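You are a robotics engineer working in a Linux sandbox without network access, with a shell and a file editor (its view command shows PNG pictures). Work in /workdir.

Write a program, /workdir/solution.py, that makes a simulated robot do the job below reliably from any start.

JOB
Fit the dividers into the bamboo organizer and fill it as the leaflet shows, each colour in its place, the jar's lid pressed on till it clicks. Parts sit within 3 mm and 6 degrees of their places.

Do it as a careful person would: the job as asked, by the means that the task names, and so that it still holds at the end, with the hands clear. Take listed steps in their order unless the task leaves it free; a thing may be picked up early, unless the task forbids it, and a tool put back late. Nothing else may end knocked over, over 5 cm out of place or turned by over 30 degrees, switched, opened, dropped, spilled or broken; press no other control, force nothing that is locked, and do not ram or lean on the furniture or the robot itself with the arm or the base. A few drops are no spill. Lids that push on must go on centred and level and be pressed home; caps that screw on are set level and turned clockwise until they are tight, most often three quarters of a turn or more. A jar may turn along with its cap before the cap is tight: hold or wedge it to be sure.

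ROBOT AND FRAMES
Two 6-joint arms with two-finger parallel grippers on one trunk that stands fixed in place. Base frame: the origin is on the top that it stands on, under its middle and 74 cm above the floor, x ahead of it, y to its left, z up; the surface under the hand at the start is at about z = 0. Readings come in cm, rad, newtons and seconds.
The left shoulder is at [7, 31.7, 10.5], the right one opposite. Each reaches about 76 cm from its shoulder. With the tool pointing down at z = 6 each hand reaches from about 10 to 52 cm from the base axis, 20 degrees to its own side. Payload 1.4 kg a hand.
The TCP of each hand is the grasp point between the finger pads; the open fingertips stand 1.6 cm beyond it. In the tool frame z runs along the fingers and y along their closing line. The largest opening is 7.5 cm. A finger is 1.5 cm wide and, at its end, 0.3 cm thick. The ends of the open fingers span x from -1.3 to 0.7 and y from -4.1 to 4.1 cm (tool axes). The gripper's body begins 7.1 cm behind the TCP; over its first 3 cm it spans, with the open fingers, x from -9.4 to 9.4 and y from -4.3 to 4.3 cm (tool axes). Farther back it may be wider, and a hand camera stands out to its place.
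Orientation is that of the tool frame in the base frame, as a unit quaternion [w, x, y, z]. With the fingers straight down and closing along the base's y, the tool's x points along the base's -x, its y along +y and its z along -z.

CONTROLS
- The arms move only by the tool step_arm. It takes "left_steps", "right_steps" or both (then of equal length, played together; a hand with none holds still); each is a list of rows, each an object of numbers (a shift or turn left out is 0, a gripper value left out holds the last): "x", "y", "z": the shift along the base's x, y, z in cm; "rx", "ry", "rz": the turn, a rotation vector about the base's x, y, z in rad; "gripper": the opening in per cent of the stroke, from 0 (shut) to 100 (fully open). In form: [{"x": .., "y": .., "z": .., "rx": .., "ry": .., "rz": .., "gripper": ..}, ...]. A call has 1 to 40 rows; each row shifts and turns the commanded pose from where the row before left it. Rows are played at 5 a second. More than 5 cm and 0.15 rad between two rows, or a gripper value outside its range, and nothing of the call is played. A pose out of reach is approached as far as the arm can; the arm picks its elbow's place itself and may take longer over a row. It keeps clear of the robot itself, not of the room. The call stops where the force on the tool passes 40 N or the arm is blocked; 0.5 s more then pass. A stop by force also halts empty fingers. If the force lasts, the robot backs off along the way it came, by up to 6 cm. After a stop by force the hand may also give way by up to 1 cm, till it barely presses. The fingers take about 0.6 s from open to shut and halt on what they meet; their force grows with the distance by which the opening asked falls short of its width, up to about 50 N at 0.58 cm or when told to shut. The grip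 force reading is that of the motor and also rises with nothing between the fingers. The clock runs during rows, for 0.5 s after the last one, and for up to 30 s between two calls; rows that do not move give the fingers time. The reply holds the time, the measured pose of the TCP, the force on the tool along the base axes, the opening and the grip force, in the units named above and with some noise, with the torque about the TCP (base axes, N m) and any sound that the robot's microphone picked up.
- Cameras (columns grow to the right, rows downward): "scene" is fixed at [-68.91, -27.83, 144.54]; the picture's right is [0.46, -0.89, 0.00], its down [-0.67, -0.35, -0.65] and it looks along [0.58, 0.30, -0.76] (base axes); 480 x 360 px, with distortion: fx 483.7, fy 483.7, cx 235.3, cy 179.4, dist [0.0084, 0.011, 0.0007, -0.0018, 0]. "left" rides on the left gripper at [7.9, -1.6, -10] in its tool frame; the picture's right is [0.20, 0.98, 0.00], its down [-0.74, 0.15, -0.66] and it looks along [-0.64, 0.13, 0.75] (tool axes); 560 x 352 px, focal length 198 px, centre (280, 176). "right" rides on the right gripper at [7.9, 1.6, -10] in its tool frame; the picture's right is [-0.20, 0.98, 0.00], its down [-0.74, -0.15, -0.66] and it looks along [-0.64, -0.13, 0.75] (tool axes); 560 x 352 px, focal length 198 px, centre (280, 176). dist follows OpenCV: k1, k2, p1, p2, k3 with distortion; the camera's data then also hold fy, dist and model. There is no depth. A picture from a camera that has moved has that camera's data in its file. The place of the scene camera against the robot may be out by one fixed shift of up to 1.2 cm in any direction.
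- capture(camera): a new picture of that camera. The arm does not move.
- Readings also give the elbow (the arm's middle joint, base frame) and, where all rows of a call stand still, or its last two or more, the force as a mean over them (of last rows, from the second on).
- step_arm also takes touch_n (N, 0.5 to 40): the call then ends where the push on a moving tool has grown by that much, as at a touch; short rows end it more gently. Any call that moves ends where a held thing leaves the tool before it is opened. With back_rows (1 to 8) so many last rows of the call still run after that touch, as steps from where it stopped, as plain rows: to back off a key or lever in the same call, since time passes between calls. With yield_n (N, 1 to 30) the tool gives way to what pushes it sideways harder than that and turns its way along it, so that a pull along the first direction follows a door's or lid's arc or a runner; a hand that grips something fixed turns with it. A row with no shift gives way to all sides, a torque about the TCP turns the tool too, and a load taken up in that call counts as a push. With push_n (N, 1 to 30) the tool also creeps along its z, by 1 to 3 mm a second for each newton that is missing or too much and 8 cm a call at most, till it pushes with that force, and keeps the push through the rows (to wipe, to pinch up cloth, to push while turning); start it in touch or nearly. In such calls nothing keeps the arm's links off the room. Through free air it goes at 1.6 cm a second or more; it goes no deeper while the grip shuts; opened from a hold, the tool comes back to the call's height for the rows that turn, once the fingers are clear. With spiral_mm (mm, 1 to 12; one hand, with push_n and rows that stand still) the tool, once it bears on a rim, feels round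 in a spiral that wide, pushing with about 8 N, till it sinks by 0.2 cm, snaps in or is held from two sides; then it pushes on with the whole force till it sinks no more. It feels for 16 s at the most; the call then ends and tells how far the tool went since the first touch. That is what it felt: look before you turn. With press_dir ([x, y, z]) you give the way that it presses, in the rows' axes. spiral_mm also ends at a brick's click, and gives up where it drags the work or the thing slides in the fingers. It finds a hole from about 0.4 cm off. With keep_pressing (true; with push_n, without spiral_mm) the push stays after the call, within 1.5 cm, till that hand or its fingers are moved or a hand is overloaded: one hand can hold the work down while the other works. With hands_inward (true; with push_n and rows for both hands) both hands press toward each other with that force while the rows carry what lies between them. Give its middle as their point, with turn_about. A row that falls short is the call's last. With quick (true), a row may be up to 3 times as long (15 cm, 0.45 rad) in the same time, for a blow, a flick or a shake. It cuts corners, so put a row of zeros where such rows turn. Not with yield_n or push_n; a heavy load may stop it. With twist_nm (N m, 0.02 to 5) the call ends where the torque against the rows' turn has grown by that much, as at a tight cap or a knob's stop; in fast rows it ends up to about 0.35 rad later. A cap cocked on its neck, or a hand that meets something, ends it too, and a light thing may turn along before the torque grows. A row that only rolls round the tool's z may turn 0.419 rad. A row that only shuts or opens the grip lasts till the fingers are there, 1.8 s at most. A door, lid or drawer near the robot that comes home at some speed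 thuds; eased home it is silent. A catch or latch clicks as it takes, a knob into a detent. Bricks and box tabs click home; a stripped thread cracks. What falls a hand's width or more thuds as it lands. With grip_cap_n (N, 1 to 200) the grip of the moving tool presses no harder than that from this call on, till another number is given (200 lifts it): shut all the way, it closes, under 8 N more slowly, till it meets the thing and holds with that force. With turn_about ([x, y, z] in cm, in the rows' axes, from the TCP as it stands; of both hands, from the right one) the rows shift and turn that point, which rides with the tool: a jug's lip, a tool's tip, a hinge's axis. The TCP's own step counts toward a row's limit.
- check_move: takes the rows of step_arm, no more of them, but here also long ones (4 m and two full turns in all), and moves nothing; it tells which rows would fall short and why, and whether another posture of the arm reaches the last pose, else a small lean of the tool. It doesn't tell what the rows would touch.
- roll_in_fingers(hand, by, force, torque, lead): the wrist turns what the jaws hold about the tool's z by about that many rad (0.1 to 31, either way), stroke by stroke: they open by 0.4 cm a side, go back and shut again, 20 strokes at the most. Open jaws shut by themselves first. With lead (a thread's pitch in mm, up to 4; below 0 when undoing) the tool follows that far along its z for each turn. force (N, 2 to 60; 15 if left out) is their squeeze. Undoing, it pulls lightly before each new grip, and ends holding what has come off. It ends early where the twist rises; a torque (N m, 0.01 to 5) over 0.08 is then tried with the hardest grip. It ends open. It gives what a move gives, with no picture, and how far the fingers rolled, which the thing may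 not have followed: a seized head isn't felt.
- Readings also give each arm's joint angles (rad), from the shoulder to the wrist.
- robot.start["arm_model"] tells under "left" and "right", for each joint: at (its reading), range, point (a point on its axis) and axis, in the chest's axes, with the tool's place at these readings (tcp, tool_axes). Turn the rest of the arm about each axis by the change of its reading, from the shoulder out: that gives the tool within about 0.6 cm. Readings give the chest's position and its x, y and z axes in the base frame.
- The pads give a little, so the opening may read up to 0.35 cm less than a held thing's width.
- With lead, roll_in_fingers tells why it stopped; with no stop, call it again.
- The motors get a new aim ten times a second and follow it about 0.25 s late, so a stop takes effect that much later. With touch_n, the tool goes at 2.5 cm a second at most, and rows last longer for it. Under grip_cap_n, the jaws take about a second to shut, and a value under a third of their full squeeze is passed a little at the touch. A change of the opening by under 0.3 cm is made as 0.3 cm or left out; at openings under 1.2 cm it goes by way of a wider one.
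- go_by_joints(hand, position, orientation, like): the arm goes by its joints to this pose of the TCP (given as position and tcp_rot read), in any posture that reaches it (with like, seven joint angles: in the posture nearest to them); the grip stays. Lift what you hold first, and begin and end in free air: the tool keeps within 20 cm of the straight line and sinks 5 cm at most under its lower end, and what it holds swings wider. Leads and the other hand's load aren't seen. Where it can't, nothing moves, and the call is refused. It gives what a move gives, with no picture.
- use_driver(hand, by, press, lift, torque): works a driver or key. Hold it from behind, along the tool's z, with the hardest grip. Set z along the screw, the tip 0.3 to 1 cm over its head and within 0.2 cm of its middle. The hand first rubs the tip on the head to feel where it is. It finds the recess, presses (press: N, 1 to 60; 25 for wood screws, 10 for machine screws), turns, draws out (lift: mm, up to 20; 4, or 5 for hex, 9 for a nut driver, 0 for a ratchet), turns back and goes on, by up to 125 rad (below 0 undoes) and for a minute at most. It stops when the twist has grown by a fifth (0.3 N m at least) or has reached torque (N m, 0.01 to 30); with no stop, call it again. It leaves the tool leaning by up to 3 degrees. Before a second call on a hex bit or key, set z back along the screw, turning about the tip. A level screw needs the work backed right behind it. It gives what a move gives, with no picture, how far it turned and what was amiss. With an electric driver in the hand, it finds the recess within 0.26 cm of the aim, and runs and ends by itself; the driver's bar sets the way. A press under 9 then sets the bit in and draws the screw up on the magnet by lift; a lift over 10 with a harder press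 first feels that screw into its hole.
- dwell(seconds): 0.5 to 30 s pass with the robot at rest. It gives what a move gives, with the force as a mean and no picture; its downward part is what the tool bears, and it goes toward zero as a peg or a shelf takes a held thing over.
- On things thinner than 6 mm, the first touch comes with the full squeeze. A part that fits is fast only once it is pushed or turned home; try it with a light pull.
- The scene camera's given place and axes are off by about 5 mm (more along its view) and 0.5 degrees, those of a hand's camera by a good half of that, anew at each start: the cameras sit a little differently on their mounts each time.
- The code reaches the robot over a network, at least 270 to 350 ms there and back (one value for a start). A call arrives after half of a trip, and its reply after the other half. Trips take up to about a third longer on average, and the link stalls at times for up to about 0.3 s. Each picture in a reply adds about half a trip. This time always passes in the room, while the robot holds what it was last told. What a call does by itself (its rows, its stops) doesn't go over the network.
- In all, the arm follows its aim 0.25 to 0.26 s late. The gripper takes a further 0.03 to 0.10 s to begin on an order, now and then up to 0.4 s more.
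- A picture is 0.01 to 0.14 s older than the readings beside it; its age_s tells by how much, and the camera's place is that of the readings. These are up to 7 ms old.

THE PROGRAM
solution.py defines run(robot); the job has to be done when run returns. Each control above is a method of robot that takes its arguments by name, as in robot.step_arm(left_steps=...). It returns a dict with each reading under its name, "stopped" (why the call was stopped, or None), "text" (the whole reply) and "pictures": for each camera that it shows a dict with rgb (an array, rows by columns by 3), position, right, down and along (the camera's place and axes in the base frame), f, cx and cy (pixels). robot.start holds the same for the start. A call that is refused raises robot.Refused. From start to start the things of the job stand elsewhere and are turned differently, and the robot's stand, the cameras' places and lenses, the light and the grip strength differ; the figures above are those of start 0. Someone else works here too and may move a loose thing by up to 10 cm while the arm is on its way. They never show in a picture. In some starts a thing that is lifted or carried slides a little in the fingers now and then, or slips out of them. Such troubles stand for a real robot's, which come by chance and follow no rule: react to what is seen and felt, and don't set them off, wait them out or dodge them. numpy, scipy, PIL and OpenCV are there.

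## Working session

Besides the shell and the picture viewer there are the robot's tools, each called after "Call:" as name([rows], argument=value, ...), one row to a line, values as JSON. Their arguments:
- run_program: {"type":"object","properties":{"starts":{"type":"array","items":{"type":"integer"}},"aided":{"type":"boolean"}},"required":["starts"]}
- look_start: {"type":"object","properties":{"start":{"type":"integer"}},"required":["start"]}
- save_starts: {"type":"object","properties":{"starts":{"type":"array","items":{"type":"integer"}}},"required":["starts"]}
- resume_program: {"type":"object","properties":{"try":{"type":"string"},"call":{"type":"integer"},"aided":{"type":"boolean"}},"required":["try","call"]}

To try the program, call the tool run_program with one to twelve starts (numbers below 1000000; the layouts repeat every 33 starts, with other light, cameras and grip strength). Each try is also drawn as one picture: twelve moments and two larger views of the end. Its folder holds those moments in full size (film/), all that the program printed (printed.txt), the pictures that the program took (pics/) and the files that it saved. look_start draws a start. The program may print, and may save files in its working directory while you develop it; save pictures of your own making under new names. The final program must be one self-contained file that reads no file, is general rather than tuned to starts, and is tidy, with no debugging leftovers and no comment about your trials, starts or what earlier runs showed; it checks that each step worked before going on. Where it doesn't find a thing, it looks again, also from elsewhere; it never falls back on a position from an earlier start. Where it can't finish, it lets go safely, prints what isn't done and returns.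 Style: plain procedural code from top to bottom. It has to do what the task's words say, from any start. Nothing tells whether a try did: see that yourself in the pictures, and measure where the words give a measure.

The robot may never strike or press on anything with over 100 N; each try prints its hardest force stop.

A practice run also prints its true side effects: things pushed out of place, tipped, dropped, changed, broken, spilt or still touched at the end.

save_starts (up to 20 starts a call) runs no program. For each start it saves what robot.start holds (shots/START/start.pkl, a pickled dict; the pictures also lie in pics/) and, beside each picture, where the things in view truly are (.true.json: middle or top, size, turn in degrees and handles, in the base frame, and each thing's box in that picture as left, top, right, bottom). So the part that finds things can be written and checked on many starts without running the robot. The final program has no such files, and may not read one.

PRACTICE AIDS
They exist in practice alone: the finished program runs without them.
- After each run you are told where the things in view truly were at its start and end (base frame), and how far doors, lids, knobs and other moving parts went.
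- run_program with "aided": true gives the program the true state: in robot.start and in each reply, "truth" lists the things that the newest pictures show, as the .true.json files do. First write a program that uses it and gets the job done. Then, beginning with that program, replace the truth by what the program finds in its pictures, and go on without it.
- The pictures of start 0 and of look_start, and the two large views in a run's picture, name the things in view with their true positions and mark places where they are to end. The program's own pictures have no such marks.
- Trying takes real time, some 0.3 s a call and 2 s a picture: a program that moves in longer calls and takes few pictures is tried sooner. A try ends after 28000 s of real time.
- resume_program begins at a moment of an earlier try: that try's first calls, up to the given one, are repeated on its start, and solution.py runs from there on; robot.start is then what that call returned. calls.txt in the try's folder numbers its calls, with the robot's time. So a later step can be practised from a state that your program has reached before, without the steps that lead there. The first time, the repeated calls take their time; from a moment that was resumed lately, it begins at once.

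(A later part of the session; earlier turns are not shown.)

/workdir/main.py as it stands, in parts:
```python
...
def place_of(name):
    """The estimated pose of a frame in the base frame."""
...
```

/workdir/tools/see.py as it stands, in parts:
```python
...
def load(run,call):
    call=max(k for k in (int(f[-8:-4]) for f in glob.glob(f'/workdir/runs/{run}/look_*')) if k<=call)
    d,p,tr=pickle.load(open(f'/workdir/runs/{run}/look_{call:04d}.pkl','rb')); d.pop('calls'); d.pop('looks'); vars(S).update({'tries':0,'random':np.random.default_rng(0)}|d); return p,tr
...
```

```bash
cd /workdir; cat src/f_ways.py src/j_drag.py
```

```text
# ---------------------------------------------------------------- clearance and free ways

FAR = 2.0
HAND_BALLS = np.array([(x, y, z, 2.4) for x in (-7, -1.6) for y in (-2.6, 2.6) for z in (-9.3, -13)] +
                      [(-4.3, 0, -10, 3), (4, -1, -11, 2), (8.7, -1.7, -11, 2.1),
                       (-4.4, 0, -17, 5), (-4.4, 0, -23, 5), (-8.6, -2.9, -6.8, 1.5), (-8.6, 2.9, -6.8, 1.5)])


def skin_of(name, frame):
    """Points on a thing and on what rides with it, as balls without radius in this frame."""
    points = np.vstack([carry(relative(part, frame), SHAPES[part].skin) for part in riding_with(name)])
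    return np.c_[points, np.zeros(len(points))]


def hand_balls(opening):
    """Balls that cover the hand at this opening, in the tool's frame."""
    points = np.vstack([np.vstack([SHAPES[finger].corners, SHAPES[finger].skin]) + [0, side * opening / 2, 0]
                        for finger, side in zip(FINGERS, (-1, 1))])
    return np.vstack([HAND_BALLS, np.c_[points, np.zeros(len(points))]])


def moving_balls():
    """Balls that cover the hand as it is now, and what it holds."""
    return np.vstack([hand_balls(S.opening), skin_of(S.held, 'hand')]) if S.held else hand_balls(S.opening)


def obstacles(leaving_out=None):
    left_out = riding_with(leaving_out) if leaving_out else []
    return [name for name in S.known + ROBOT_PARTS if name not in left_out]


def clearance(tools, balls, names, caution=1.5):
    """The least gap between balls that ride with each pose and the table or these things."""
    if len(tools) * len(balls) > 300000:
        return np.hstack([clearance(some, balls, names, caution) for some in np.array_split(tools, 2)])
    points = carry(tools, balls[:, :3])
    radii = np.broadcast_to(balls[:, 3], points.shape[:-1])
    gaps = np.minimum(points[..., 2] - radii, FAR)
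    low, high = (points - radii[..., None]).min(1), (points + radii[..., None]).max(1)
    for name in names:
        model, T = SHAPES[name], place_of(name)
        margin = caution if name == 'leaflet' else 0
        middle, half = carry(T, model.middle)[0], abs(T[:3, :3]) @ model.half + FAR + margin
        close = np.flatnonzero(((low < middle + half) & (high > middle - half)).all(-1))
        local = (points[close] - T[:3, 3]) @ T[:3, :3]
        outside = norm(np.maximum(abs(local - model.middle) - model.half, 0))
        rows, columns = np.nonzero(outside - radii[close] < FAR + margin)
        heights = local[rows, columns] @ model.planes[..., :3].transpose(0, 2, 1) + model.planes[:, None, :, 3]
        gap = np.maximum(heights.max(-1).min(0), np.where(outside > 0, outside, -np.inf)[rows, columns])
        at = close[rows], columns
        gaps[at] = np.minimum(gaps[at], gap - radii[at] - margin)
    return gaps.min(1)


def joints_reaching(tools):
    """Joint readings that bring the true tool to these poses, and their room to the limits."""
    joints = joints_for(inverse(place_of('base')) @ tools @ inverse(S.frames['hand'].local))
    return joints - S.joint_error, np.minimum(room_of(joints), room_of(joints - S.joint_error))


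def true_tools(joints):
    return place_of('base') @ links_of(joints + S.joint_error)[-1] @ S.frames['hand'].local


def strain(tools):
    """A cost for poses near the limits of the arm. It is infinite beyond them."""
    room = joints_reaching(tools)[1]
    return np.where(room > 0.05, 6 * np.exp(-room.clip(0) / 0.08), np.inf)


def crowding(tools, costs, balls, names):
    """The costs with a share added for small gaps. Each cost has its poses in the last axis."""
    costs, usable = costs.copy(), np.isfinite(costs)
    if usable.any():
        gaps = clearance(tools[usable].reshape(-1, 4, 4), balls, names).reshape(usable.sum(), -1).min(1)
        costs[usable] += np.where(gaps > 0.12, 6 * np.exp(-gaps.clip(0) / 0.3), np.inf)
    return costs


def shortest_way(states, weights, free):
    """The shortest free way over the states from the first to the second one, or None."""
    gaps = norm((states[:, None] - states) * weights)
    by_way_of = np.full(gaps.shape, np.inf)
    by_way_of[0, 0], ways = 0, {}
    for _ in range(2500):
        a, b = np.unravel_index((by_way_of + 1.3 * gaps[1]).argmin(), gaps.shape)
        cost, by_way_of[a, b] = by_way_of[a, b], np.inf
        if not np.isfinite(cost):
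            break
        if a == b or free(np.linspace(states[a], states[b], int(gaps[a, b] / 1.2) + 2)):
            ways[b] = ways.get(a, []) + [states[b]]
            if b == 1:
                return np.array(ways[b])
            by_way_of[b] = cost + gaps[b] + 2
            by_way_of[:, list(ways)] = np.inf
    return None


def way_to(goal, detour):
    """Joint readings on a free way for the hand, and what it holds, to this pose, or None.

    Near its ends the way may be as tight as they are. A detour gets away from the robot sooner
    and may lean the held part farther.
    """
    target, room = joints_reaching(goal)
    if room < 0.01:
        raise NoWay('a pose is out of reach')
    ends = np.array([place_of('hand'), goal])
    balls, groups = moving_balls(), (obstacles(S.held), ['body zone'])
    end_gaps = [clearance(ends, balls, names) for names in groups]
    upright = relative(S.held, 'hand')[:3, 2] if S.held else np.zeros(3)
    lowest = (ends[:, 2, :3] @ upright).min() - (0.15 if detour else 0.02)

    def clear(tools):
        fine, distances = tools[:, 2, :3] @ upright > lowest, np.array([apart(end, tools) for end in ends])
        for names, gaps, growth in zip(groups, end_gaps, (0.3, 0.25 if detour else 0.08)):
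            needed = (gaps[:, None] - 0.1 + growth * distances).min(0)
            fine &= clearance(tools, balls, names) > np.minimum(needed, 1.5)
        return fine

    states = np.array([S.joints, target])
    if clear(true_tools(np.linspace(*states, int(apart(*ends) / 1.2) + 3))).all() and not detour:
        return states
    blend = S.random.uniform(-0.6, 1.6, (900, 1)).clip(0, 1)
    joints = S.joints + blend * (target - S.joints)
    up, out, aside, swing = S.random.uniform([0, -9, -0.12, -0.1], [11, 3, 0.12, 0.45], (900, 4)).T
    tools, radial = true_tools(joints), pose(yaw=-joints[:, 0])
    places = tools[:, :3, 3] + (radial @ pose(out, 30 * aside, up))[:, :3, 3]
    tools = radial @ pose(pitch=-swing) @ inverse(radial) @ tools
    tools[:, :3, 3] = places
    steps = np.array([1.5, 3, 5])[:, None]
    tools = np.vstack([*ends @ pose(z=-steps), *raised(ends, steps), tools])
    joints, room = joints_reaching(tools)
    reached = room > np.where(np.arange(len(tools)) < 12, 0.01, 0.08)
    joints, tools = joints[reached], tools[reached]
    states = np.vstack([states, joints[clear(tools)][:200]])
    return shortest_way(states, [35, 30, 22, 20, 18, 12], lambda line: clear(true_tools(line)).all())


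# ---------------------------------------------------------------- sliding the organizer and the rack

def about_base(radius, azimuth, turn):
    """Poses on the table around the arm's base. At turn 0 their x points at the base."""
    return pose(*ARM_BASE, yaw=azimuth) @ pose(radius, yaw=np.pi + turn)


def polar(T):
    """The radius, azimuth and turn that about_base takes for this pose."""
    out = T[:2, 3] - ARM_BASE
    azimuth = np.arctan2(out[1], out[0])
    return norm(out), azimuth, wrap(yaw_of(T) - azimuth - np.pi)


def outline_of(name):
    """Points round a thing and what rides with it, a little over the table."""
    corners = corners_of(riding_with(name))[:, :2]
    hull = corners[ConvexHull(corners).vertices]
    points = np.vstack([np.linspace(a, b, int(norm(b - a) / 1.5) + 1, endpoint=False)
                        for a, b in zip(hull, np.roll(hull, 1, 0))])
    return np.c_[points, np.full(len(points), 1.35)]


def room_on_table(name, places, names):
    """The gap that a thing keeps to these others at each pose, or -1 where the table may end."""
    balls = np.pad(outline_of(name), ((0, 0), (0, 1)))
    gaps = np.full(len(places), -1.0)
    supported = inland(places[:, :3, 3]) > -1
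    gaps[supported] = clearance(places[supported], balls, names, 1.0)
    return gaps


def known_table():
    """The edges of the part of the table that is known, since things stand on it."""
    feet = [carry(place_of(name), SHAPES[name].corners) for name in S.known + ['trunk', 'arm base']]
    return ConvexHull(np.vstack(feet)[:, :2]).equations


def inland(points):
    """How far points lie inside the known part of the table."""
    return -(points[..., :2] @ S.table[:, :2].T + S.table[:, 2]).max(-1)


def wall_grips():
    """Grips on the organizer's four walls, with their costs."""
    side, along, turn, tilt = combinations(range(4), [-0.7, -0.35, 0, 0.35, 0.7], [0, np.pi], TILTS[1::2])
    out, half = np.where(side % 2, 10.5, 7.7), np.where(side % 2, 7.2, 10)
    grips = pose(yaw=side * np.pi / 2) @ grip_at(along * half, out, RIM - 1.4, turn, tilt)
    return grips, 3 * abs(along) + 2 * tilt


def clamp_grips():
    """Grips that clamp two neighbouring dividers, and with them the rack, with their costs."""
    left = riding_with('rack')[1:]
    pairs = np.array([(SLOTS[a] + 1.7, min(SHAPES[a].half[0], SHAPES[b].half[0]))
                      for a in left for b in left if 3 < SLOTS[b] - SLOTS[a] < 4]).reshape(-1, 2)
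    pair, along, turn, tilt, roll = combinations(np.arange(len(pairs)), [-0.8, -0.4, 0, 0.4, 0.8, 0.95], [0, np.pi],
                                                 np.array([10, 25, 36, 44, 50, 56]) * DEG, [-0.15, 0, 0.15])
    x, y = along * pairs[pair, 1] * np.cos(turn - np.pi), pairs[pair, 0]
    costs = 0.3 * np.hypot(x, y) + 3 * tilt + 40 * abs(roll) + 4 * (along > 0.9)
    return grip_at(x, y, 3.2 + 0.7 * tilt, turn, tilt, roll), costs


def effort_for(name, places, rise, costs, names=()):
    """The least cost of gripping a part at each of these places, if its grips cost this much."""
    usable = np.flatnonzero(np.isfinite(costs))
    usable = usable[::1 + len(usable) // 50]
    tools = places[:, None, None] @ PARTS[name].grips[usable, ::1 if name == 'stand' else 3]
    efforts = effort(tools, rise)
    if names:
        efforts = crowding(tools[..., None, :, :], efforts, HAND_BALLS + [0, 0, 0, 0.4], names)
    return (efforts.min(2) + costs[usable]).min(1, initial=25)


def cost_of_filling(places):
    """How badly each pose of the organizer suits the arm for filling it."""
    radius, azimuth, turn = polar(place_of('rack'))
    rack, total = about_base(min(radius, 56), azimuth, np.pi * (abs(turn) > 2)), 0
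    for name in DIVIDERS[::2] + ['stand', 'red polish', 'jar']:
        costs = PARTS[name].costs
        if name in DIVIDERS:
            costs = costs + effort(rack @ S.frames[name].local @ PARTS[name].grips[:, 0], 2.5)
        total += 6 * effort_for(name, places @ PARTS[name].place, 5.5, costs)
    return total


def cost_of_emptying(places):
    """How badly each pose of the rack suits the arm for taking out the dividers."""
    costs = []
    for name in riding_with('rack')[1:]:
        # The hand can only take a divider from the end of the rack that faces the arm.
        facing = PARTS[name].grips[:, 0, 0, 0] * (np.cos(polar(place_of('rack'))[2]) + 0.4) > 0
        costs.append(effort_for(name, places @ S.frames[name].local, 2.5,
                                np.where(facing, PARTS[name].costs, np.inf)))
    return 20 * (np.max(costs, 0) - 1.6).clip(0)


def outside_organizer(places, points):
    """How far each set of points stays outside the organizer at each of its poses."""
    local = carry(inverse(places), points.reshape(-1, 3))[..., :2]
    return (abs(local) - SHAPES['organizer'].half[:2]).max(-1).reshape(len(places), len(points), -1).min(-1)


def cost_to_rack(places):
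    """What it costs to serve the rack with the organizer at each of these poses."""
    rack = place_of('rack')
    radius, aside, turn = combinations([46, 50, 53, 56, 59], np.arange(-16, 17, 4) * DEG, [-0.35, 0, 0.35])
    goals = about_base(radius, polar(rack)[1] + aside, turn)
    others = [name for name in obstacles('rack') if name not in riding_with('organizer')]
    goals = np.array([rack, *goals[room_on_table('rack', goals, others) > 0.6]])
    costs = cost_of_emptying(goals) + apart(rack, goals) + 8 * (np.arange(len(goals)) > 0)
    overlap = (1.2 - outside_organizer(places, carry(goals, outline_of('rack')[::3]))).clip(0)
    total = (costs + 15 * overlap).min(1)
    grips, grip_costs = clamp_grips()
    grip_costs = grip_costs + cost_of_grips(rack @ grips, 0.3, wide_for(3.7), others)
    if costs[0] > 30 and np.isfinite(grip_costs).any():
        # The hand camera has to pass beside the organizer while the rack is drawn in.
        cameras = carry(rack @ grips[np.isfinite(grip_costs)], HAND_BALLS[10:11, :3])
        lanes = cameras + np.linspace(0, 9, 4)[:, None] * unit(np.r_[ARM_BASE - rack[:2, 3], 0])
        overlap = (3.2 - outside_organizer(places, lanes)).clip(0) * (cameras[:, 0, 2] < RIM + 3)
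        total += (grip_costs[np.isfinite(grip_costs)] + 15 * overlap).min(1)
    return total


def way_on_table(name, cost_by_turn, cost_by_place=None):
    """Poses along a free way on which a thing slides to where it costs least, and the gain.

    The first cost is the same all round the arm's base, and the second may depend on the place.
    """
    radius, azimuth, turn = polar(place_of(name))
    steps = np.array([np.arange(-18, 9), np.arange(-26, 27), np.arange(-20, 21)], object)
    size = [len(step) for step in steps]
    cells = np.array(combinations(*steps)).T
    states = [radius, azimuth, turn] + cells * [1.25, 1.25 / max(radius, 45), 0.1]
    places, start = about_base(*states.T), np.flatnonzero(~cells.any(1))[0]
    gaps = room_on_table(name, places, obstacles(name))
    free = (gaps > min(0.25, gaps[start] - 0.2)) & (states[:, 0] > 24) & (gaps != -1)
    free[start] = True
    weights = 1 + 12 * np.exp(-gaps / 0.3)
    ends, lengths = [], []
    for move in np.array(combinations(*[[-1, 0, 1]] * 3)).T[:13]:
        a = np.flatnonzero(free & ((cells + move >= cells[0]) & (cells + move <= cells[-1])).all(1))
        b = a + move @ [size[1] * size[2], size[2], 1]
        ends.append(np.array([a, b])[:, free[b]])
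        lengths.append(norm(move) * (weights[a] + weights[b])[free[b]] / 2)
    graph = csr_matrix((np.hstack(lengths), np.hstack(ends)), shape=(len(cells),) * 2)
    total, before = dijkstra(graph, directed=False, indices=start, return_predecessors=True)
    by_turn = cost_by_turn(places.reshape(*size, 4, 4)[:, 26].reshape(-1, 4, 4))
    total += np.broadcast_to(by_turn.reshape(size[0], 1, -1), size).ravel() + weights
    some = np.r_[start, np.argsort(total)[:min(np.isfinite(total).sum(), 9000):3]]
    total = total[some] + (cost_by_place(places[some]) if cost_by_place else 0)
    way = [some[total.argmin()]]
    while way[-1] != start:
        way.append(before[way[-1]])
    way = np.repeat(states[way[::-1]], 2, 0)
    for _ in range(4):
        way[1:-1] = (way[:-2] + 2 * way[1:-1] + way[2:]) / 4
    return about_base(*way.T), total[0] - total.min()


def best_handle(name, way, grips, costs, width):
    """The grip that takes a thing farthest along a way, and the part of the way that it covers."""
    costs = costs + cost_of_grips(way[0] @ grips, 0.3, wide_for(width), obstacles())
    grips, costs = grips[np.isfinite(costs)], costs[np.isfinite(costs)]
    reached = np.zeros(len(grips), int)
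    for k in range(1, len(way)):
        going = np.flatnonzero(reached == k - 1)
        tools = way[k] @ grips[going]
        fine = np.isfinite(strain(tools) + strain(tools @ BACK))
        if k % 2 and fine.any():
            fine[fine] = clearance(tools[fine], hand_balls(loose_for(width)), obstacles(name)) > 0.4
        reached[going[fine]] = k
    if not reached.any():
        raise Trouble(f'there is no grip for sliding the {name}')
    best = np.argmax(reached + 15 * (reached == len(way) - 1) - costs - 1e3 * (reached == 0))
    TRACE('handle', name, (reached[best], len(way) - 1, costs[best]), grips[best])
    return grips[best], way[:reached[best] + 1]


def drag(name, *costs_of):
    """Slide the organizer by a wall, or the rack by two dividers, to where it costs least."""
    (grips, costs), width, force = (wall_grips(), 1.0, 30) if name == 'organizer' else (clamp_grips(), 3.7, 8)
    for _ in range(6):
        way, gain = way_on_table(name, *costs_of)
        TRACE('way', name, gain, way)
        if gain < 8:
            return
        grip, way = best_handle(name, way, grips, costs, width)
        close_on(name, grip, width, wide_for(width), force, 0.3)
        attach(name, 'hand')
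        held, first = relative('hand', name), to_twist(inverse(way[0]) @ place_of(name))
        fading = np.linspace(1, 0, len(way))
        try:
            play([reading_for(raised(place @ from_twist(share * first) @ held, 0.15))
                  for place, share in zip(way, fading)] + [reading_for(way[-1] @ held)])
        finally:
            place = place_of(name)
            set_frame(name, None, pose(*place[:2, 3], 0, yaw_of(place)), EXACT)
            loosen_on_table(name, 0.7, 0.08)
            let_go()
        look()


def arrange():
    """Slide the organizer and the rack to where the arm can work at both."""
    drag('organizer', cost_of_filling, cost_to_rack)
    drag('rack', cost_of_emptying)


def make_way_for(name):
    """Slide the organizer to where this part, as it can be taken, can also be put in."""
    item = PARTS[name]
    seat = inverse(place_of('organizer')) @ seat_of(name)
    costs = cost_of_usual_grips(name).min(1)
    around_it = obstacles('organizer')
    drag('organizer', lambda places: 3 * effort_for(name, places @ seat, item.entry + 1.5, costs),
         lambda places: 3 * effort_for(name, places @ seat, item.entry + 1.5, costs, around_it))
```

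```bash
cd /workdir; cat src/g_moves.py src/h_grips.py
```

```text
# ---------------------------------------------------------------- moves

STROKE = 7.5


def row_of(step):
    return dict(zip(('x', 'y', 'z', 'rx', 'ry', 'rz'), step.tolist()))


def play(aims):
    """Lead the commanded pose through these readings."""
    rows = []
    for step in map(difference, [S.aim, *aims], aims):
        count = int(max(norm(step[:3]) / 4.5, norm(step[3:]) / 0.14)) + 1
        rows += [row_of(step / count)] * count
    S.aim = aims[-1]
    for first in range(0, len(rows), 40):
        send(rows[first:first + 40])


def send(rows, **options):
    note_reply(S.robot.step_arm(left_steps=rows, **options))
    if S.reply['stopped'] or 'out of reach' in S.reply['text']:
        S.aim = S.reading
        raise Trouble(f"the arm stopped: {S.reply['stopped'] or 'out of reach'}")
    if S.held and not still_holds():
        raise Trouble(f'the {S.held} slipped out')


def still_holds():
    return S.opening > 0.32 * S.width


def eased(count):
    """Shares of a way that starts and ends gently."""
    return (1 - np.cos(np.linspace(0, np.pi, int(count) + 2)[1:])) / 2


def reading_for(tool):
    joints, room = joints_reaching(tool)
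    if np.min(room) < -0.01:
        raise NoWay('a pose is out of reach')
    return links_of(joints)[-1]


def robot_allows(aims, first):
    """Ask the robot if it keeps clear of itself at these readings, from the first one that counts."""
    rows = [row_of(step) for step in map(difference, [S.aim, *aims], aims)]
    text = S.robot.check_move(left_steps=rows)['text']
    return 'would meet' not in text or int(re.findall(r'\d+', text.split('(')[0])[-1]) <= first


def clear_of_body(tools):
    """Tell if the robot allows these tool poses, and the lowest of them with a little to spare."""
    lowest = tools[tools[:, 2, 3].argmin()]
    towards = [0.6 * unit(centre - lowest[:2, 3]) for centre in (ARM_BASE, np.zeros(2))]
    joints = joints_reaching(np.array([*tools, *[pose(*shift, -0.35) @ lowest for shift in towards]]))[0]
    return robot_allows(links_of(np.vstack([np.linspace(joints_for(S.aim), joints[0], 9)[1:], joints[1:]]))[-1], 7)


def slide(goal, pace=1.0):
    """Move the tool straight to a pose, by about the pace in cm a row."""
    aim = reading_for(goal)
    step = difference(S.aim, aim)
    play([shifted(S.aim, share * step) for share in eased(apart(S.aim, aim) / pace)])


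def travel(goal):
    """Move the tool to a pose, on a way that keeps clear of everything."""
    for detour in (False, False, True, True, True):
        way = way_to(goal, detour)
        if way is None:
            continue
        way[0] = joints_for(S.aim)
        aims = []
        for a, b in zip(way, way[1:]):
            count = max(abs(b - a) @ [45, 35, 25, 20, 18, 8] / 3.5, abs(b - a).max() / 0.07)
            aims += [links_of(a + share * (b - a))[-1] for share in eased((1.5 if S.held else 1) * count + 1)]
        if robot_allows(aims[::-1 - len(aims) // 40][::-1], 1):
            break
    else:
        raise NoWay('there is no free way')
    play(aims)
    if norm(difference(S.reading, S.aim)[:3]) > 0.7 and norm(S.reply['left_contact_force']) > 12:
        raise Trouble('the hand is blocked')
    S.aim = shifted(S.aim, 0.3 * difference(S.aim, S.reading))


def nudge(step):
    """Move the commanded pose on by a small shift and turn."""
    play([shifted(S.aim, share * step) for share in eased(norm(step * [1, 1, 1, 12, 12, 12]) / 0.8)])


def settle(goal, tolerance):
    """Correct the tool's pose by the readings until it is within the tolerance."""
    for _ in range(4):
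        step = difference(S.reading, reading_for(goal))
        if norm(step * [1, 1, 0.6, 4, 4, 6]) < tolerance:
            return
        nudge(step)


def set_opening(opening):
    send([{'gripper': float(np.clip(100 * opening / STROKE, 0, 100))}], grip_cap_n=200)


def take_picture():
    return S.robot.capture(camera='left')['pictures']['left']


def look(*closely):
    """Take a picture and learn from it. Its view has the names of the things that were seen."""
    if S.held:
        loosen(S.held, [0.03, 0.005, 0.03, 0.001, 0.01, 0.001], relative('hand', S.held))
    view = make_view(take_picture())
    observe(view, closely)
    return view


def around(radius, azimuth, height, tilt):
    """A tool pose given around the arm's base."""
    x, y = ARM_BASE + radius * np.array([np.cos(azimuth), np.sin(azimuth)])
    return tool_pose(x, y, height, azimuth, tilt)


def look_at(point, heading, *closely, tilt=12 * DEG):
    """Go to where the camera sees this point, about along the heading, and look."""
    headings, tilts, heights = combinations(heading + np.arange(-120, 121, 15) * DEG,
                                            np.arange(0, 49, 8) * DEG, [11, 13, 15, 17])
    tools = tool_pose(0, 0, heights, headings, tilts)
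    eyes, rays = (tools @ S.mount)[:, :3, 3], tools[:, :3, :3] @ [-0.33, 0.05, 0.94]
    tools[:, :2, 3] += point[:2] - (eyes + rays * (point[2] - eyes[:, 2:]) / rays[:, 2:])[:, :2]
    costs = strain(tools) + 3 * abs(headings - heading) + 4 * abs(tilts - tilt) + 0.3 * abs(heights - 13)
    costs[clearance(tools, moving_balls(), obstacles(S.held) + ['body zone']) < 1.5] = np.inf
    if not np.isfinite(costs.min()):
        raise NoWay('a place cannot be looked at')
    travel(tools[costs.argmin()])
    return look(*closely)


# ---------------------------------------------------------------- grips

BACK, FAR_BACK = pose(z=-3.6), pose(z=-7.0)
TILTS = np.array([-12, 0, 8, 16, 24, 32, 40]) * DEG
INWARD_TILTS = np.array([-36, -24]) * DEG


def grip_at(x, y, z, heading, tilt, roll=0.0):
    """The tool's pose with the middle of its pads at this point."""
    return tool_pose(x, y, z, heading, tilt) @ pose(roll=roll) @ inverse(PADS)


def part(name, home, place, entry, width, depth):
    """Where a part belongs, how high it has to be to go in, and how it can be gripped.

    The grips are given in its frame. Those in one row differ by turns that leave it the same.
    """
    half = SHAPES[name].half
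    if name in DIVIDERS:
        spots, turns, headings, tilts = 0.6 * np.arange(-int(half[0]), int(half[0]) + 1), [0], [0, np.pi], TILTS
    elif name == 'stand':
        spots, turns, headings, tilts = [-1.7, 0, 1.7], [0, np.pi], [0], TILTS
    else:
        spots, turns, headings, tilts = [0], np.arange(24) * 15 * DEG, [0], np.r_[INWARD_TILTS, TILTS]
    x, heading, tilt = combinations(spots, headings, tilts)
    grips = grip_at(x, 0, 2 * half[2] - depth + 0.72 * np.cos(tilt) + 0.6 * abs(np.sin(tilt)), heading, tilt)
    return SimpleNamespace(home=home, place=place, entry=entry, width=width, turns=pose(yaw=turns),
                           grips=pose(yaw=turns) @ grips[:, None],
                           costs=0.9 * abs(x) + np.square((tilt - 12 * DEG) / (20 * DEG)))


PARTS = {name: part(name, *data) for name, data in {
    'first long divider': ('organizer', pose(0, -3.0, FLOOR), 4.1, 0.4, 1.7),
    'second long divider': ('organizer', pose(0, 1.4, FLOOR), 4.1, 0.4, 1.7),
    'first cross divider': ('organizer', pose(-5.8, 0, FLOOR, np.pi / 2), 4.1, 0.4, 1.7),
    'second cross divider': ('organizer', pose(-1.4, 0, FLOOR, np.pi / 2), 4.1, 0.4, 1.7),
    'short divider': ('organizer', pose(4.4, 2.4, FLOOR, np.pi / 2), 4.1, 0.4, 1.7),
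    'red polish': ('organizer', pose(-8.0, -5.2, FLOOR), 4.1, 1.7, 2.8),
    'teal polish': ('organizer', pose(-3.6, -5.2, FLOOR), 4.1, 1.7, 2.8),
    'yellow polish': ('organizer', pose(-8.0, -0.8, FLOOR), 4.1, 1.7, 2.8),
    'blue polish': ('organizer', pose(-3.6, -0.8, FLOOR), 4.1, 1.7, 2.8),
    'stand': ('organizer', pose(4.4, -5.2, FLOOR), 4.1, 3.6, 1.0),
    'pink lipstick': ('stand', pose(-HOLE_PITCH, 0, HOLE_FLOOR), 2.6, 1.98, 2.6),
    'orange lipstick': ('stand', pose(0, 0, HOLE_FLOOR), 2.6, 1.98, 2.6),
    'purple lipstick': ('stand', pose(HOLE_PITCH, 0, HOLE_FLOOR), 2.6, 1.98, 2.6),
    'jar': ('organizer', pose(7.3, 4.4, FLOOR), 4.1, 5.0, 2.4),
    'lid': ('jar', pose(0, 0, 6.2), 0.8, 5.2, 1.05),
}.items()}


def seat_of(name):
    return place_of(PARTS[name].home) @ PARTS[name].place


def wide_for(width):
    return min(width + 1.8, STROKE)


def narrow_for(width):
    return width + 1.2


def loose_for(width):
    return max(width + 0.8, 1.3)


def effort(tools, rise):
    """The strain of reaching these poses and of those that much higher."""
    return np.maximum(strain(tools), strain(raised(tools, rise)))


def ways_to_and_from(tools, rise):
    """The poses on the way to these tool poses from behind, and on the way up from them."""
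    return np.stack([tools @ BACK, tools @ pose(z=-1.5), tools, raised(tools, rise / 2), raised(tools, rise)], -3)


def cost_of_grips(tools, rise, opening, names):
    costs = np.maximum(effort(tools, rise), strain(tools @ BACK))
    return crowding(ways_to_and_from(tools, rise), costs, hand_balls(opening), names)


def cost_of_taking(name, grips, opening):
    tools = place_of(name) @ grips
    costs = cost_of_grips(tools, lift_for(name), opening, obstacles())
    usable = np.isfinite(costs)
    if usable.any():
        costs[usable] += 2 * (FAR - clearance(raised(tools[usable], -0.3), hand_balls(opening), ['body zone']))
    return costs


def cost_of_usual_grips(name):
    return cost_of_taking(name, PARTS[name].grips, wide_for(PARTS[name].width)) + PARTS[name].costs[:, None]


def cheapest_grip(name, grips, costs):
    """The row and column of the cheapest grip on a part that the robot allows. Grips tried before cost more."""
    tools = place_of(name) @ grips
    costs = costs + sum(5 * (apart(tool, tools) < 2.5) for tool in S.tried)
    for _ in range(30):
        if not np.isfinite(costs.min()):
            break
        best = np.unravel_index(costs.argmin(), costs.shape)
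        if clear_of_body(ways_to_and_from(tools[best], lift_for(name))):
            TRACE('grip', name, costs.min(), grips[best])
            S.tried.append(tools[best])
            return best
        costs[apart(tools[best], tools) < 3.5] = np.inf
    raise NoGrip(f'there is no grip for the {name}')


def choose_grip(name):
    """The grip that suits both where the part is and where it belongs."""
    item = PARTS[name]
    to_put = cost_of_grips(seat_of(name) @ item.grips, item.entry + 1.2, loose_for(item.width), obstacles(name))
    return item.grips[cheapest_grip(name, item.grips, cost_of_usual_grips(name) + to_put.min(1)[:, None])]


def lowest_point(name):
    return carry(place_of(name), SHAPES[name].corners)[:, 2].min()


def over_organizer(name):
    middle = carry(relative(name, 'organizer'), SHAPES[name].middle)[0]
    return (abs(middle) < SHAPES['organizer'].half)[:2].all()


def lift_for(name):
    """How far a part is lifted straight up: out of the rack, a cell or a hole."""
    clear = RIM + (2.3 if name in LIPSTICKS else 1.0)
    return max(2.2, clear - lowest_point(name) if over_organizer(name) else 0)


def close_on(name, grip, width, opening, force, rise):
    """Go to a thing, guided by the camera, and close the fingers on it."""
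    set_opening(opening)
    far = place_of(name) @ grip @ FAR_BACK
    if np.isfinite(strain(far)) and clearance(far[None], hand_balls(S.opening), obstacles())[0] > 1:
        travel(far)
        look(name)
        if name in S.lost:
            raise Trouble(f'the {name} is not where it was')
    expected = place_of(name) @ grip
    travel(expected @ BACK)
    for _ in range(2):
        if name not in look(name).seen or apart(expected, place_of(name) @ grip) > 3:
            raise Trouble(f'the {name} is not where it was')
        settle(place_of(name) @ grip @ BACK, 0.15)
    ways = ways_to_and_from(place_of(name) @ grip, rise)
    if joints_reaching(ways)[1].min() < 0.01 or clearance(ways, hand_balls(S.opening), obstacles()).min() < 0:
        raise Trouble(f'the grip on the {name} does not suit any more')
    slide(place_of(name) @ grip, 0.7)
    look(name)
    settle(place_of(name) @ grip, 0.12)
    send([{'gripper': 0.0}] + [{}] * 4, grip_cap_n=force)
    TRACE('closed', name, S.opening, S.reply['left_gripper_force'])
    if not width - 0.9 < S.opening < width + 0.5 or S.opening < 0.08:
        set_opening(opening)
        slide(place_of('hand') @ BACK)
        raise Trouble(f'the fingers missed the {name}')
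    S.held, S.width = name, width


def grasp(name, grip, lift, width=None):
    """Close the fingers on a part and lift it. For an odd grip, which has its own width, they open less."""
    opening = narrow_for(width) if width else wide_for(PARTS[name].width)
    close_on(name, grip, width or PARTS[name].width, opening, 200 if name in DIVIDERS else 30, lift)
    S.taken_from, S.grip = place_of(name), grip
    # The pads centre and square the part. It keeps only its offset in their plane.
    offset = to_twist(relative(name, 'hand') @ grip) * [1, 0, 1, 0, 1, 0]
    set_frame(name, 'hand', from_twist(offset) @ inverse(grip), EXACT)
    loosen(name, [0.12, 0.01, 0.08, 0.004, 0.02, 0.003], relative('hand', name))
    slide(raised(place_of('hand'), lift), 0.5)
    look()


def let_go():
    """Open the fingers a little and draw them back from what they held."""
    name, S.held = S.held, None
    attach(name, None)
    send([{'gripper': 100 * loose_for(S.width) / STROKE}] + [{}] * 2)
    slide(place_of('hand') @ BACK, 0.6)
```

```bash
cd /workdir; sed -n 48,80p runs/031_start82/calls.txt | cut -c1-200; grep -n "" runs/031_start82/log.txt | sed -n 1,140p | cut -c1-220 | tail -75; cat tools/see.py
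```

```text
48 67.0 s step_arm
49 69.7 s step_arm
50 77.1 s step_arm
51 78.7 s step_arm
52 81.0 s step_arm
53 81.3 s capture
54 84.7 s step_arm
55 85.1 s check_move
56 91.1 s step_arm
57 91.4 s capture
58 92.0 s check_move
59 94.0 s step_arm
60 94.3 s capture
61 95.6 s step_arm
62 95.9 s capture
63 97.2 s step_arm
64 98.2 s step_arm
65 99.2 s step_arm
66 100.3 s step_arm
67 102.3 s step_arm
68 102.6 s capture
69 109.5 s step_arm
70 115.6 s step_arm
71 117.2 s step_arm
72 119.4 s step_arm
73 119.7 s capture
74 122.6 s step_arm
75 122.9 s check_move
76 127.1 s step_arm
77 127.5 s capture
78 128.2 s check_move
79 129.6 s step_arm
80 129.9 s capture
66: 204 start second long divider [-0.08 -0.09  4.22 -0.15  4.03 -0.09] [ 0.6  -0.85 -0.08  1.6  -0.1   0.1 ]
67: 205 start second long divider [-0.03 -0.05  3.74 -0.18  2.11 -0.37] [ 0.74 -0.01 -0.03  1.1   0.4   0.2 ]
68: 206 start second long divider [ 0.08  0.03  2.99  0.17  0.47 -0.3 ] [ 1.2   1.03  0.08 -2.4  -0.1   0.3 ]
69: 207 weak orange lipstick 0.00 len 51
70: 207 started second long divider [-0.02 -0.01  2.92  0.19  0.66 -0.27] [ 1.3   1.06 -0.02]
71: 208 lower second long divider [2.36 2.49 0.  ] [1.3 0.5 0.4]
72: 209 lower second long divider [1.81 1.9  0.  ] [ 0.1 -0.3 -0.1]
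73: 210 lower second long divider [1.26 1.5  0.  ] [-0.3  0.6  1.1]
74: 211 lower second long divider [0.75 0.96 0.  ] [-0.1 -0.7  0.1]
75: 212 lower second long divider [0.21 0.34 0.  ] [ 0.8  1.1 -0.2]
76: 213 lower second long divider [-0.3   0.01  0.  ] [-0.9 -0.1  3. ]
77: 218 SITS second long divider [-0.1  -0.03  0.   -0.04  0.01 -0.01] 
78: 218 RESULT second long divider True
79: 218 SNAP second_long_divider
80: 219 grip first cross divider cost 3.4 [-0.74 -0.    3.77] tilt 32
81: 232 closed first cross divider 0.3 58.9
82: 245 over first cross divider [-0.17  0.    5.17 -0.16  5.34 -0.04] None
83: 246 start first cross divider [-0.18 -0.05  4.96 -0.26  5.11 -0.06] [-0.19 -1.53 -0.18  0.6  -0.3   0.3 ]
84: 247 start first cross divider [-0.16 -0.01  4.85 -0.27  5.11 -0.06] [-0.08 -1.42 -0.16  0.    0.3   0.5 ]
85: 248 start first cross divider [-0.18  0.06  4.69 -0.16  5.35 -0.04] [ 0.11 -1.29 -0.18 -0.5  -0.6   0.6 ]
86: 249 start first cross divider [-0.18 -0.05  4.02 -0.35  5.28 -0.15] [ 0.77 -0.61 -0.18  1.8   0.4  -0.2 ]
87: 250 start first cross divider [-0.09 -0.05  3.96 -0.25  5.52 -0.13] [ 0.87 -0.58 -0.09  2.6   0.8   0.4 ]
88: 251 start first cross divider [-0.15 -0.16  3.71 -0.48  3.33  0.71] [ 0.83 -0.04 -0.15 -1.4  -0.1   3.6 ]
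89: 252 start first cross divider [ 0.01 -0.05  2.8  -0.35  0.79  0.13] [ 1.4   1.2   0.01 -1.9   0.6  -0.9 ]
90: 253 started first cross divider [-0.05  0.02  2.79 -0.21  0.99  0.09] [ 1.44  1.18 -0.05]
91: 254 lower first cross divider [2.49 2.64 0.  ] [0.9 0.  0. ]
92: 255 lower first cross divider [2.19 2.2  0.  ] [ 2.6 -0.3 -0.3]
93: 256 lower first cross divider [1.89 1.73 0.  ] [ 1.  -0.5  0.5]
94: 257 lower first cross divider [1.59 1.75 0.  ] [ 1.1 -0.6  0. ]
95: 258 lower first cross divider [1.3  1.15 1.  ] [ 0.1 -0.3 -0.1]
96: 259 lower first cross divider [0.75 0.87 0.  ] [0.6 0.  0. ]
97: 260 lower first cross divider [0.2  0.36 0.  ] [ 0.1 -0.2  0.4]
98: 261 lower first cross divider [-0.3   0.06  0.  ] [ 1.3 -0.2  5.7]
99: 266 SITS first cross divider [0.04 0.01 0.   0.01 0.01 0.22] 
100: 266 RESULT first cross divider True
101: 266 SNAP first_cross_divider
102: 267 grip second cross divider cost 3.5 [-0.74 -0.    3.77] tilt 32
103: 283 closed second cross divider 0.3 58.7
104: 296 over second cross divider [-0.19 -0.01  5.19 -0.25  5.28 -0.05] None
105: 297 start second cross divider [-0.12 -0.15  4.94 -0.57  5.19 -0.06] [-0.16 -1.52 -0.12  1.1  -0.8  -0.1 ]
106: 298 start second cross divider [-0.16 -0.13  4.81 -0.57  5.19 -0.07] [-0.03 -1.39 -0.16 -1.3   0.8  -0.7 ]
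107: 299 start second cross divider [-0.13 -0.03  4.75 -0.59  5.16 -0.11] [ 0.03 -1.32 -0.13 -1.2   0.1   0.3 ]
108: 300 start second cross divider [-0.21 -0.04  4.26 -0.38  5.35 -0.12] [ 0.54 -0.86 -0.21  0.2   0.3   0.7 ]
109: 301 start second cross divider [-0.07 -0.    4.08 -0.31  5.32 -0.25] [ 0.71 -0.68 -0.07  0.6   1.8  -1.  ]
110: 302 start second cross divider [-0.02 -0.02  3.68 -0.29  2.65  0.27] [ 0.76  0.07 -0.02 -1.1   0.9  -1.5 ]
111: 303 start second cross divider [ 0.01 -0.05  2.93 -0.51  0.94  0.43] [1.29 1.05 0.01 0.1  0.2  0.4 ]
112: 304 started second cross divider [-0.02  0.05  2.94 -0.32  1.16  0.29] [ 1.31  1.01 -0.02]
113: 305 lower second cross divider [2.39 2.73 0.  ] [-0.1 -0.2  0.1]
114: 306 lower second cross divider [2.09 2.15 0.  ] [ 0.8 -0.8 -0.3]
115: 307 lower second cross divider [1.79 1.9  0.  ] [-0.2  0.5 -0.1]
116: 308 lower second cross divider [1.49 1.6  0.  ] [ 1.3 -0.3 -0.3]
117: 309 lower second cross divider [0.94 1.18 0.  ] [ 0.1 -0.4  0.1]
118: 310 lower second cross divider [0.43 0.69 0.  ] [ 0.9  0.8 -0.1]
119: 311 lower second cross divider [-0.06  0.2   0.  ] [ 1.  -0.2  0.4]
120: 312 lower second cross divider [-0.3  0.1  0. ] [-0.2 -0.7  1.8]
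121: 317 SITS second cross divider [ 0.04  0.05  0.    0.03  0.01 -0.08] 
122: 317 RESULT second cross divider True
123: 317 SNAP second_cross_divider
124: 318 grip short divider cost 3.9 [ 2.18 -0.    3.8 ] tilt 24
125: 332 closed short divider 0.3 59.0
126: 337 weak short divider 0.33 len 18
127: 339 weak short divider 0.50 len 12
128: 340 weak short divider 0.50 len 12
129: 342 over short divider [-0.21  0.02  5.23 -0.07  7.95  0.  ] None
130: 343 start short divider [-0.26  0.02  4.96  0.11  8.02  0.12] [-0.15 -1.58 -0.26 -0.7   0.1  -1.2 ]
131: 344 start short divider [-0.23  0.07  4.96  0.11  8.03  0.12] [-0.15 -1.58 -0.23 -0.1  -0.2  -0.8 ]
132: 345 start short divider [-0.13 -0.08  4.76 -0.22  7.91  0.03] [ 0.04 -1.37 -0.13  0.7  -0.1   1.  ]
133: 346 start short divider [-0.15 -0.02  4.33 -0.07  7.96  0.  ] [ 0.48 -0.94 -0.15  0.2   0.2  -0.2 ]
134: 347 start short divider [ 0.09 -0.05  4.14 -0.02  7.55 -0.05] [ 0.63 -0.72  0.09  0.6  -0.3  -1.1 ]
135: 348 start short divider [ 0.08 -0.04  3.69  0.13  3.28  0.42] [ 0.7   0.12  0.08 -0.1   0.3   0.1 ]
136: 349 start short divider [ 0.11 -0.04  2.82 -0.03  0.69  0.22] [ 1.34  1.22  0.11 -0.9   1.2  -0.8 ]
137: 350 started short divider [0.13 0.06 2.83 0.17 0.86 0.17] [1.35 1.19 0.13]
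138: 351 lower short divider [2.56 2.54 0.  ] [ 0.2 -1.2  0.4]
139: 352 lower short divider [2.26 2.19 0.  ] [-1.   0.2 -0.3]
140: 353 lower short divider [1.96 1.94 0.  ] [-1.8  0.8  0. ]
"""see.py RUN call... [k=2] [crop=x0,y0,x1,y1] [raw=1] : replay looks and overlay"""
from lab import *
import glob
def load(run,call):
    call=max(k for k in (int(f[-8:-4]) for f in glob.glob(f'/workdir/runs/{run}/look_*')) if k<=call)
    d,p,tr=pickle.load(open(f'/workdir/runs/{run}/look_{call:04d}.pkl','rb')); d.pop('calls'); d.pop('looks'); vars(S).update({'tries':0,'random':np.random.default_rng(0)}|d); return p,tr
def replay(run,call,closely=()):
    p,tr=load(run,call); S.robot=SimpleNamespace(capture=lambda camera:{'pictures':{'left':p}})
    mv=M.make_view; keep=[]
    M.make_view=lambda q:keep.append(mv(q)) or keep[0]
    try: seen=M.look(*closely)
    finally: M.make_view=mv
    return keep[0],tr
if __name__=='__main__':
    o=dict(a.split('=') for a in sys.argv[2:] if '=' in a); ims=[]
    for c in [int(a) for a in sys.argv[2:] if '=' not in a]:
        v,tr=replay(sys.argv[1],c,o['closely'].split(',') if 'closely' in o else ()); k=float(o.get('k',1)); k=int(k); crop=eval(o.get('crop','(0,0,560,280)'))
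        print(c,'seen',sorted(v.seen),'lost',S.lost)
        if o.get('raw'): ims.append(cv2.resize(v.rgb[crop[1]:crop[3],crop[0]:crop[2],::-1].astype(np.uint8),None,fx=k,fy=k,interpolation=cv2.INTER_CUBIC))
        if o.get('raw')!='2': ims.append(overlay(v,k=k,crop=crop))
        cv2.putText(ims[-1],str(c),(3,14),0,.5,(0,0,255),2)
    cv2.imwrite('/workdir/v/a.png',sheet(ims,int(o.get('n',3))))
```

```bash
cd /workdir/tools; export OMP_NUM_THREADS=1 OPENBLAS_NUM_THREADS=1; head -30 ../runs/031_start82/log.txt | cut -c1-200; python3 - <<'E'
from see import *
for c in (45,53,57,60,62,68,73,77):
    p,tr=load('031_start82',c)
    t=[x for x in tr if 'orange' in x['name']]
    print(c, t[0] if t else None)
    print('   hand',np.round(M.place_of('hand')[:3,3],1), 'z-axis',np.round(M.place_of('hand')[:3,2],2),'joints',np.round(S.joints,2))
E
python3 see.py 031_start82 53 57 60 62 68 73 raw=2 n=3
```

```text
  27 flip [223.07 444.61]
  33 weak stand 0.00 len 0
  33 flip [633.68 447.96]
  36 RESULT survey []
  36 SNAP survey
  36 way organizer 398.24115536137236 r51 az-29 h23 -> r44 az-9 h-35
  36 handle organizer [31.   31.    1.91] [ 3.79 -7.7   3.85] tilt 16
  49 closed organizer 1.0 29.3
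  53 TRUE moved bamboo organizer [51.   6.4  2.3] -> [49.2 23.9  2.3] tilt 0
  53 way organizer 0.0 r44 az-9 h-34 -> r44 az-9 h-34
  53 way rack 445.8763622422619 r74 az-19 h28 -> r57 az-30 h-1
  53 handle rack [24.   27.    6.18] [ 6.64 -1.7   4.19] tilt 56
  69 closed rack 3.21 9.6
  73 TRUE moved orange lipstick [36.3 12.1  3.6] -> [32.7 13.7  1. ] tilt 90
  73 way rack 18.53691259446977 r59 az-29 h3 -> r57 az-31 h3
  73 handle rack [5.   5.   2.83] [ 0.49 -1.7   4.15] tilt 36
  87 closed rack 3.27 9.0
  91 way rack 0.20440896734430813 r57 az-31 h3 -> r57 az-31 h-2
  94 flip [418.73 296.96]
  94 RESULT arranged None
  94 SNAP arranged
  95 grip first long divider cost 1.6 [ 0.46 -0.    3.77] tilt 32
 110 closed first long divider 0.3 58.9
 115 TRUE inhand first long divider [-0.38  0.91 -0.41] tilt 1 (1) op 0.3
 123 over first long divider [-0.23 -0.03  5.15 -0.06  4.09  0.04] None
 124 start first long divider [-0.12  0.08  4.96  0.02  3.88  0.02] [-0.17 -1.56 -0.12 -0.1   1.2   0.1 ]
 125 start first long divider [-0.26  0.07  4.89  0.05  4.01 -0.1 ] [-0.07 -1.51 -0.26 -0.3  -0.9  -0.4 ]
 126 start first long divider [-0.15 -0.    4.75 -0.02  3.99  0.03] [ 0.07 -1.36 -0.15 -1.1  -0.3  -0.2 ]
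 127 start first long divider [-0.15 -0.05  4.31 -0.03  3.99  0.04] [ 0.51 -0.92 -0.15  0.3  -0.2   0.4 ]
 128 start first long divider [-0.1  -0.11  4.27  0.07  4.15  0.12] [ 0.58 -0.92 -0.1  -1.3  -0.6  -0.6 ]
45 {'name': 'orange lipstick', 'centre': [36.3, 12.1, 3.6], 'size': [2.0, 2.0, 7.2], 'yaw': 168.0, 'tilt': 0, 'foot_top_z': [0.0, 7.2]}
   hand [46.8 13.7  7.5] z-axis [ 0.27 -0.03 -0.96] joints [0.37 0.53 1.34 0.97 1.64 0.26]
53 {'name': 'orange lipstick', 'centre': [36.3, 12.1, 3.6], 'size': [2.0, 2.0, 7.2], 'yaw': 168.0, 'tilt': 0, 'foot_top_z': [0.0, 7.2]}
   hand [51.2 32.1  6.9] z-axis [ 0.2  -0.18 -0.96] joints [-0.07  0.61  1.24  1.06  1.37 -0.8 ]
57 {'name': 'orange lipstick', 'centre': [36.3, 12.1, 3.6], 'size': [2.0, 2.0, 7.2], 'yaw': 168.0, 'tilt': 0, 'foot_top_z': [0.0, 7.2]}
   hand [62.7  5.7  8.1] z-axis [ 0.82  0.12 -0.56] joints [0.51 0.8  1.13 0.33 2.11 0.41]
60 {'name': 'orange lipstick', 'centre': [36.3, 12.1, 3.6], 'size': [2.0, 2.0, 7.2], 'yaw': 168.0, 'tilt': 0, 'foot_top_z': [0.0, 7.2]}
   hand [65.8  5.8  6.4] z-axis [ 0.82  0.12 -0.55] joints [0.48 0.95 0.94 0.35 2.1  0.4 ]
62 {'name': 'orange lipstick', 'centre': [36.3, 12.1, 3.6], 'size': [2.0, 2.0, 7.2], 'yaw': 168.0, 'tilt': 0, 'foot_top_z': [0.0, 7.2]}
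   hand [65.8  6.   6.1] z-axis [ 0.82  0.13 -0.56] joints [0.47 0.95 0.94 0.35 2.1  0.39]
68 {'name': 'orange lipstick', 'centre': [36.3, 12.1, 3.6], 'size': [2.0, 2.0, 7.2], 'yaw': 168.0, 'tilt': 0, 'foot_top_z': [0.0, 7.2]}
   hand [68.9  6.4  4.4] z-axis [ 0.82  0.13 -0.55] joints [0.44 1.12 0.7  0.41 2.08 0.36]
73 {'name': 'orange lipstick', 'centre': [32.7, 13.7, 1.0], 'size': [2.0, 2.0, 7.2], 'yaw': -113.0, 'tilt': 90, 'foot_top_z': [-0.2, 2.2]}
   hand [50.   7.1  5.9] z-axis [ 0.74 -0.38 -0.55] joints [ 0.48  0.29  2.06 -0.23  1.6  -0.  ]
77 {'name': 'orange lipstick', 'centre': [32.7, 13.7, 1.0], 'size': [2.0, 2.0, 7.2], 'yaw': -113.0, 'tilt': 90, 'foot_top_z': [-0.2, 2.2]}
   hand [54.6  5.   9.8] z-axis [ 0.54 -0.26 -0.8 ] joints [0.47 0.64 1.16 0.66 1.59 0.01]
53 seen ['organizer', 'rack'] lost set()
57 seen ['organizer', 'rack'] lost set()
60 seen ['organizer', 'rack'] lost set()
62 seen ['organizer', 'rack'] lost set()
68 seen ['organizer', 'rack'] lost set()
73 seen ['organizer', 'rack'] lost set()
```

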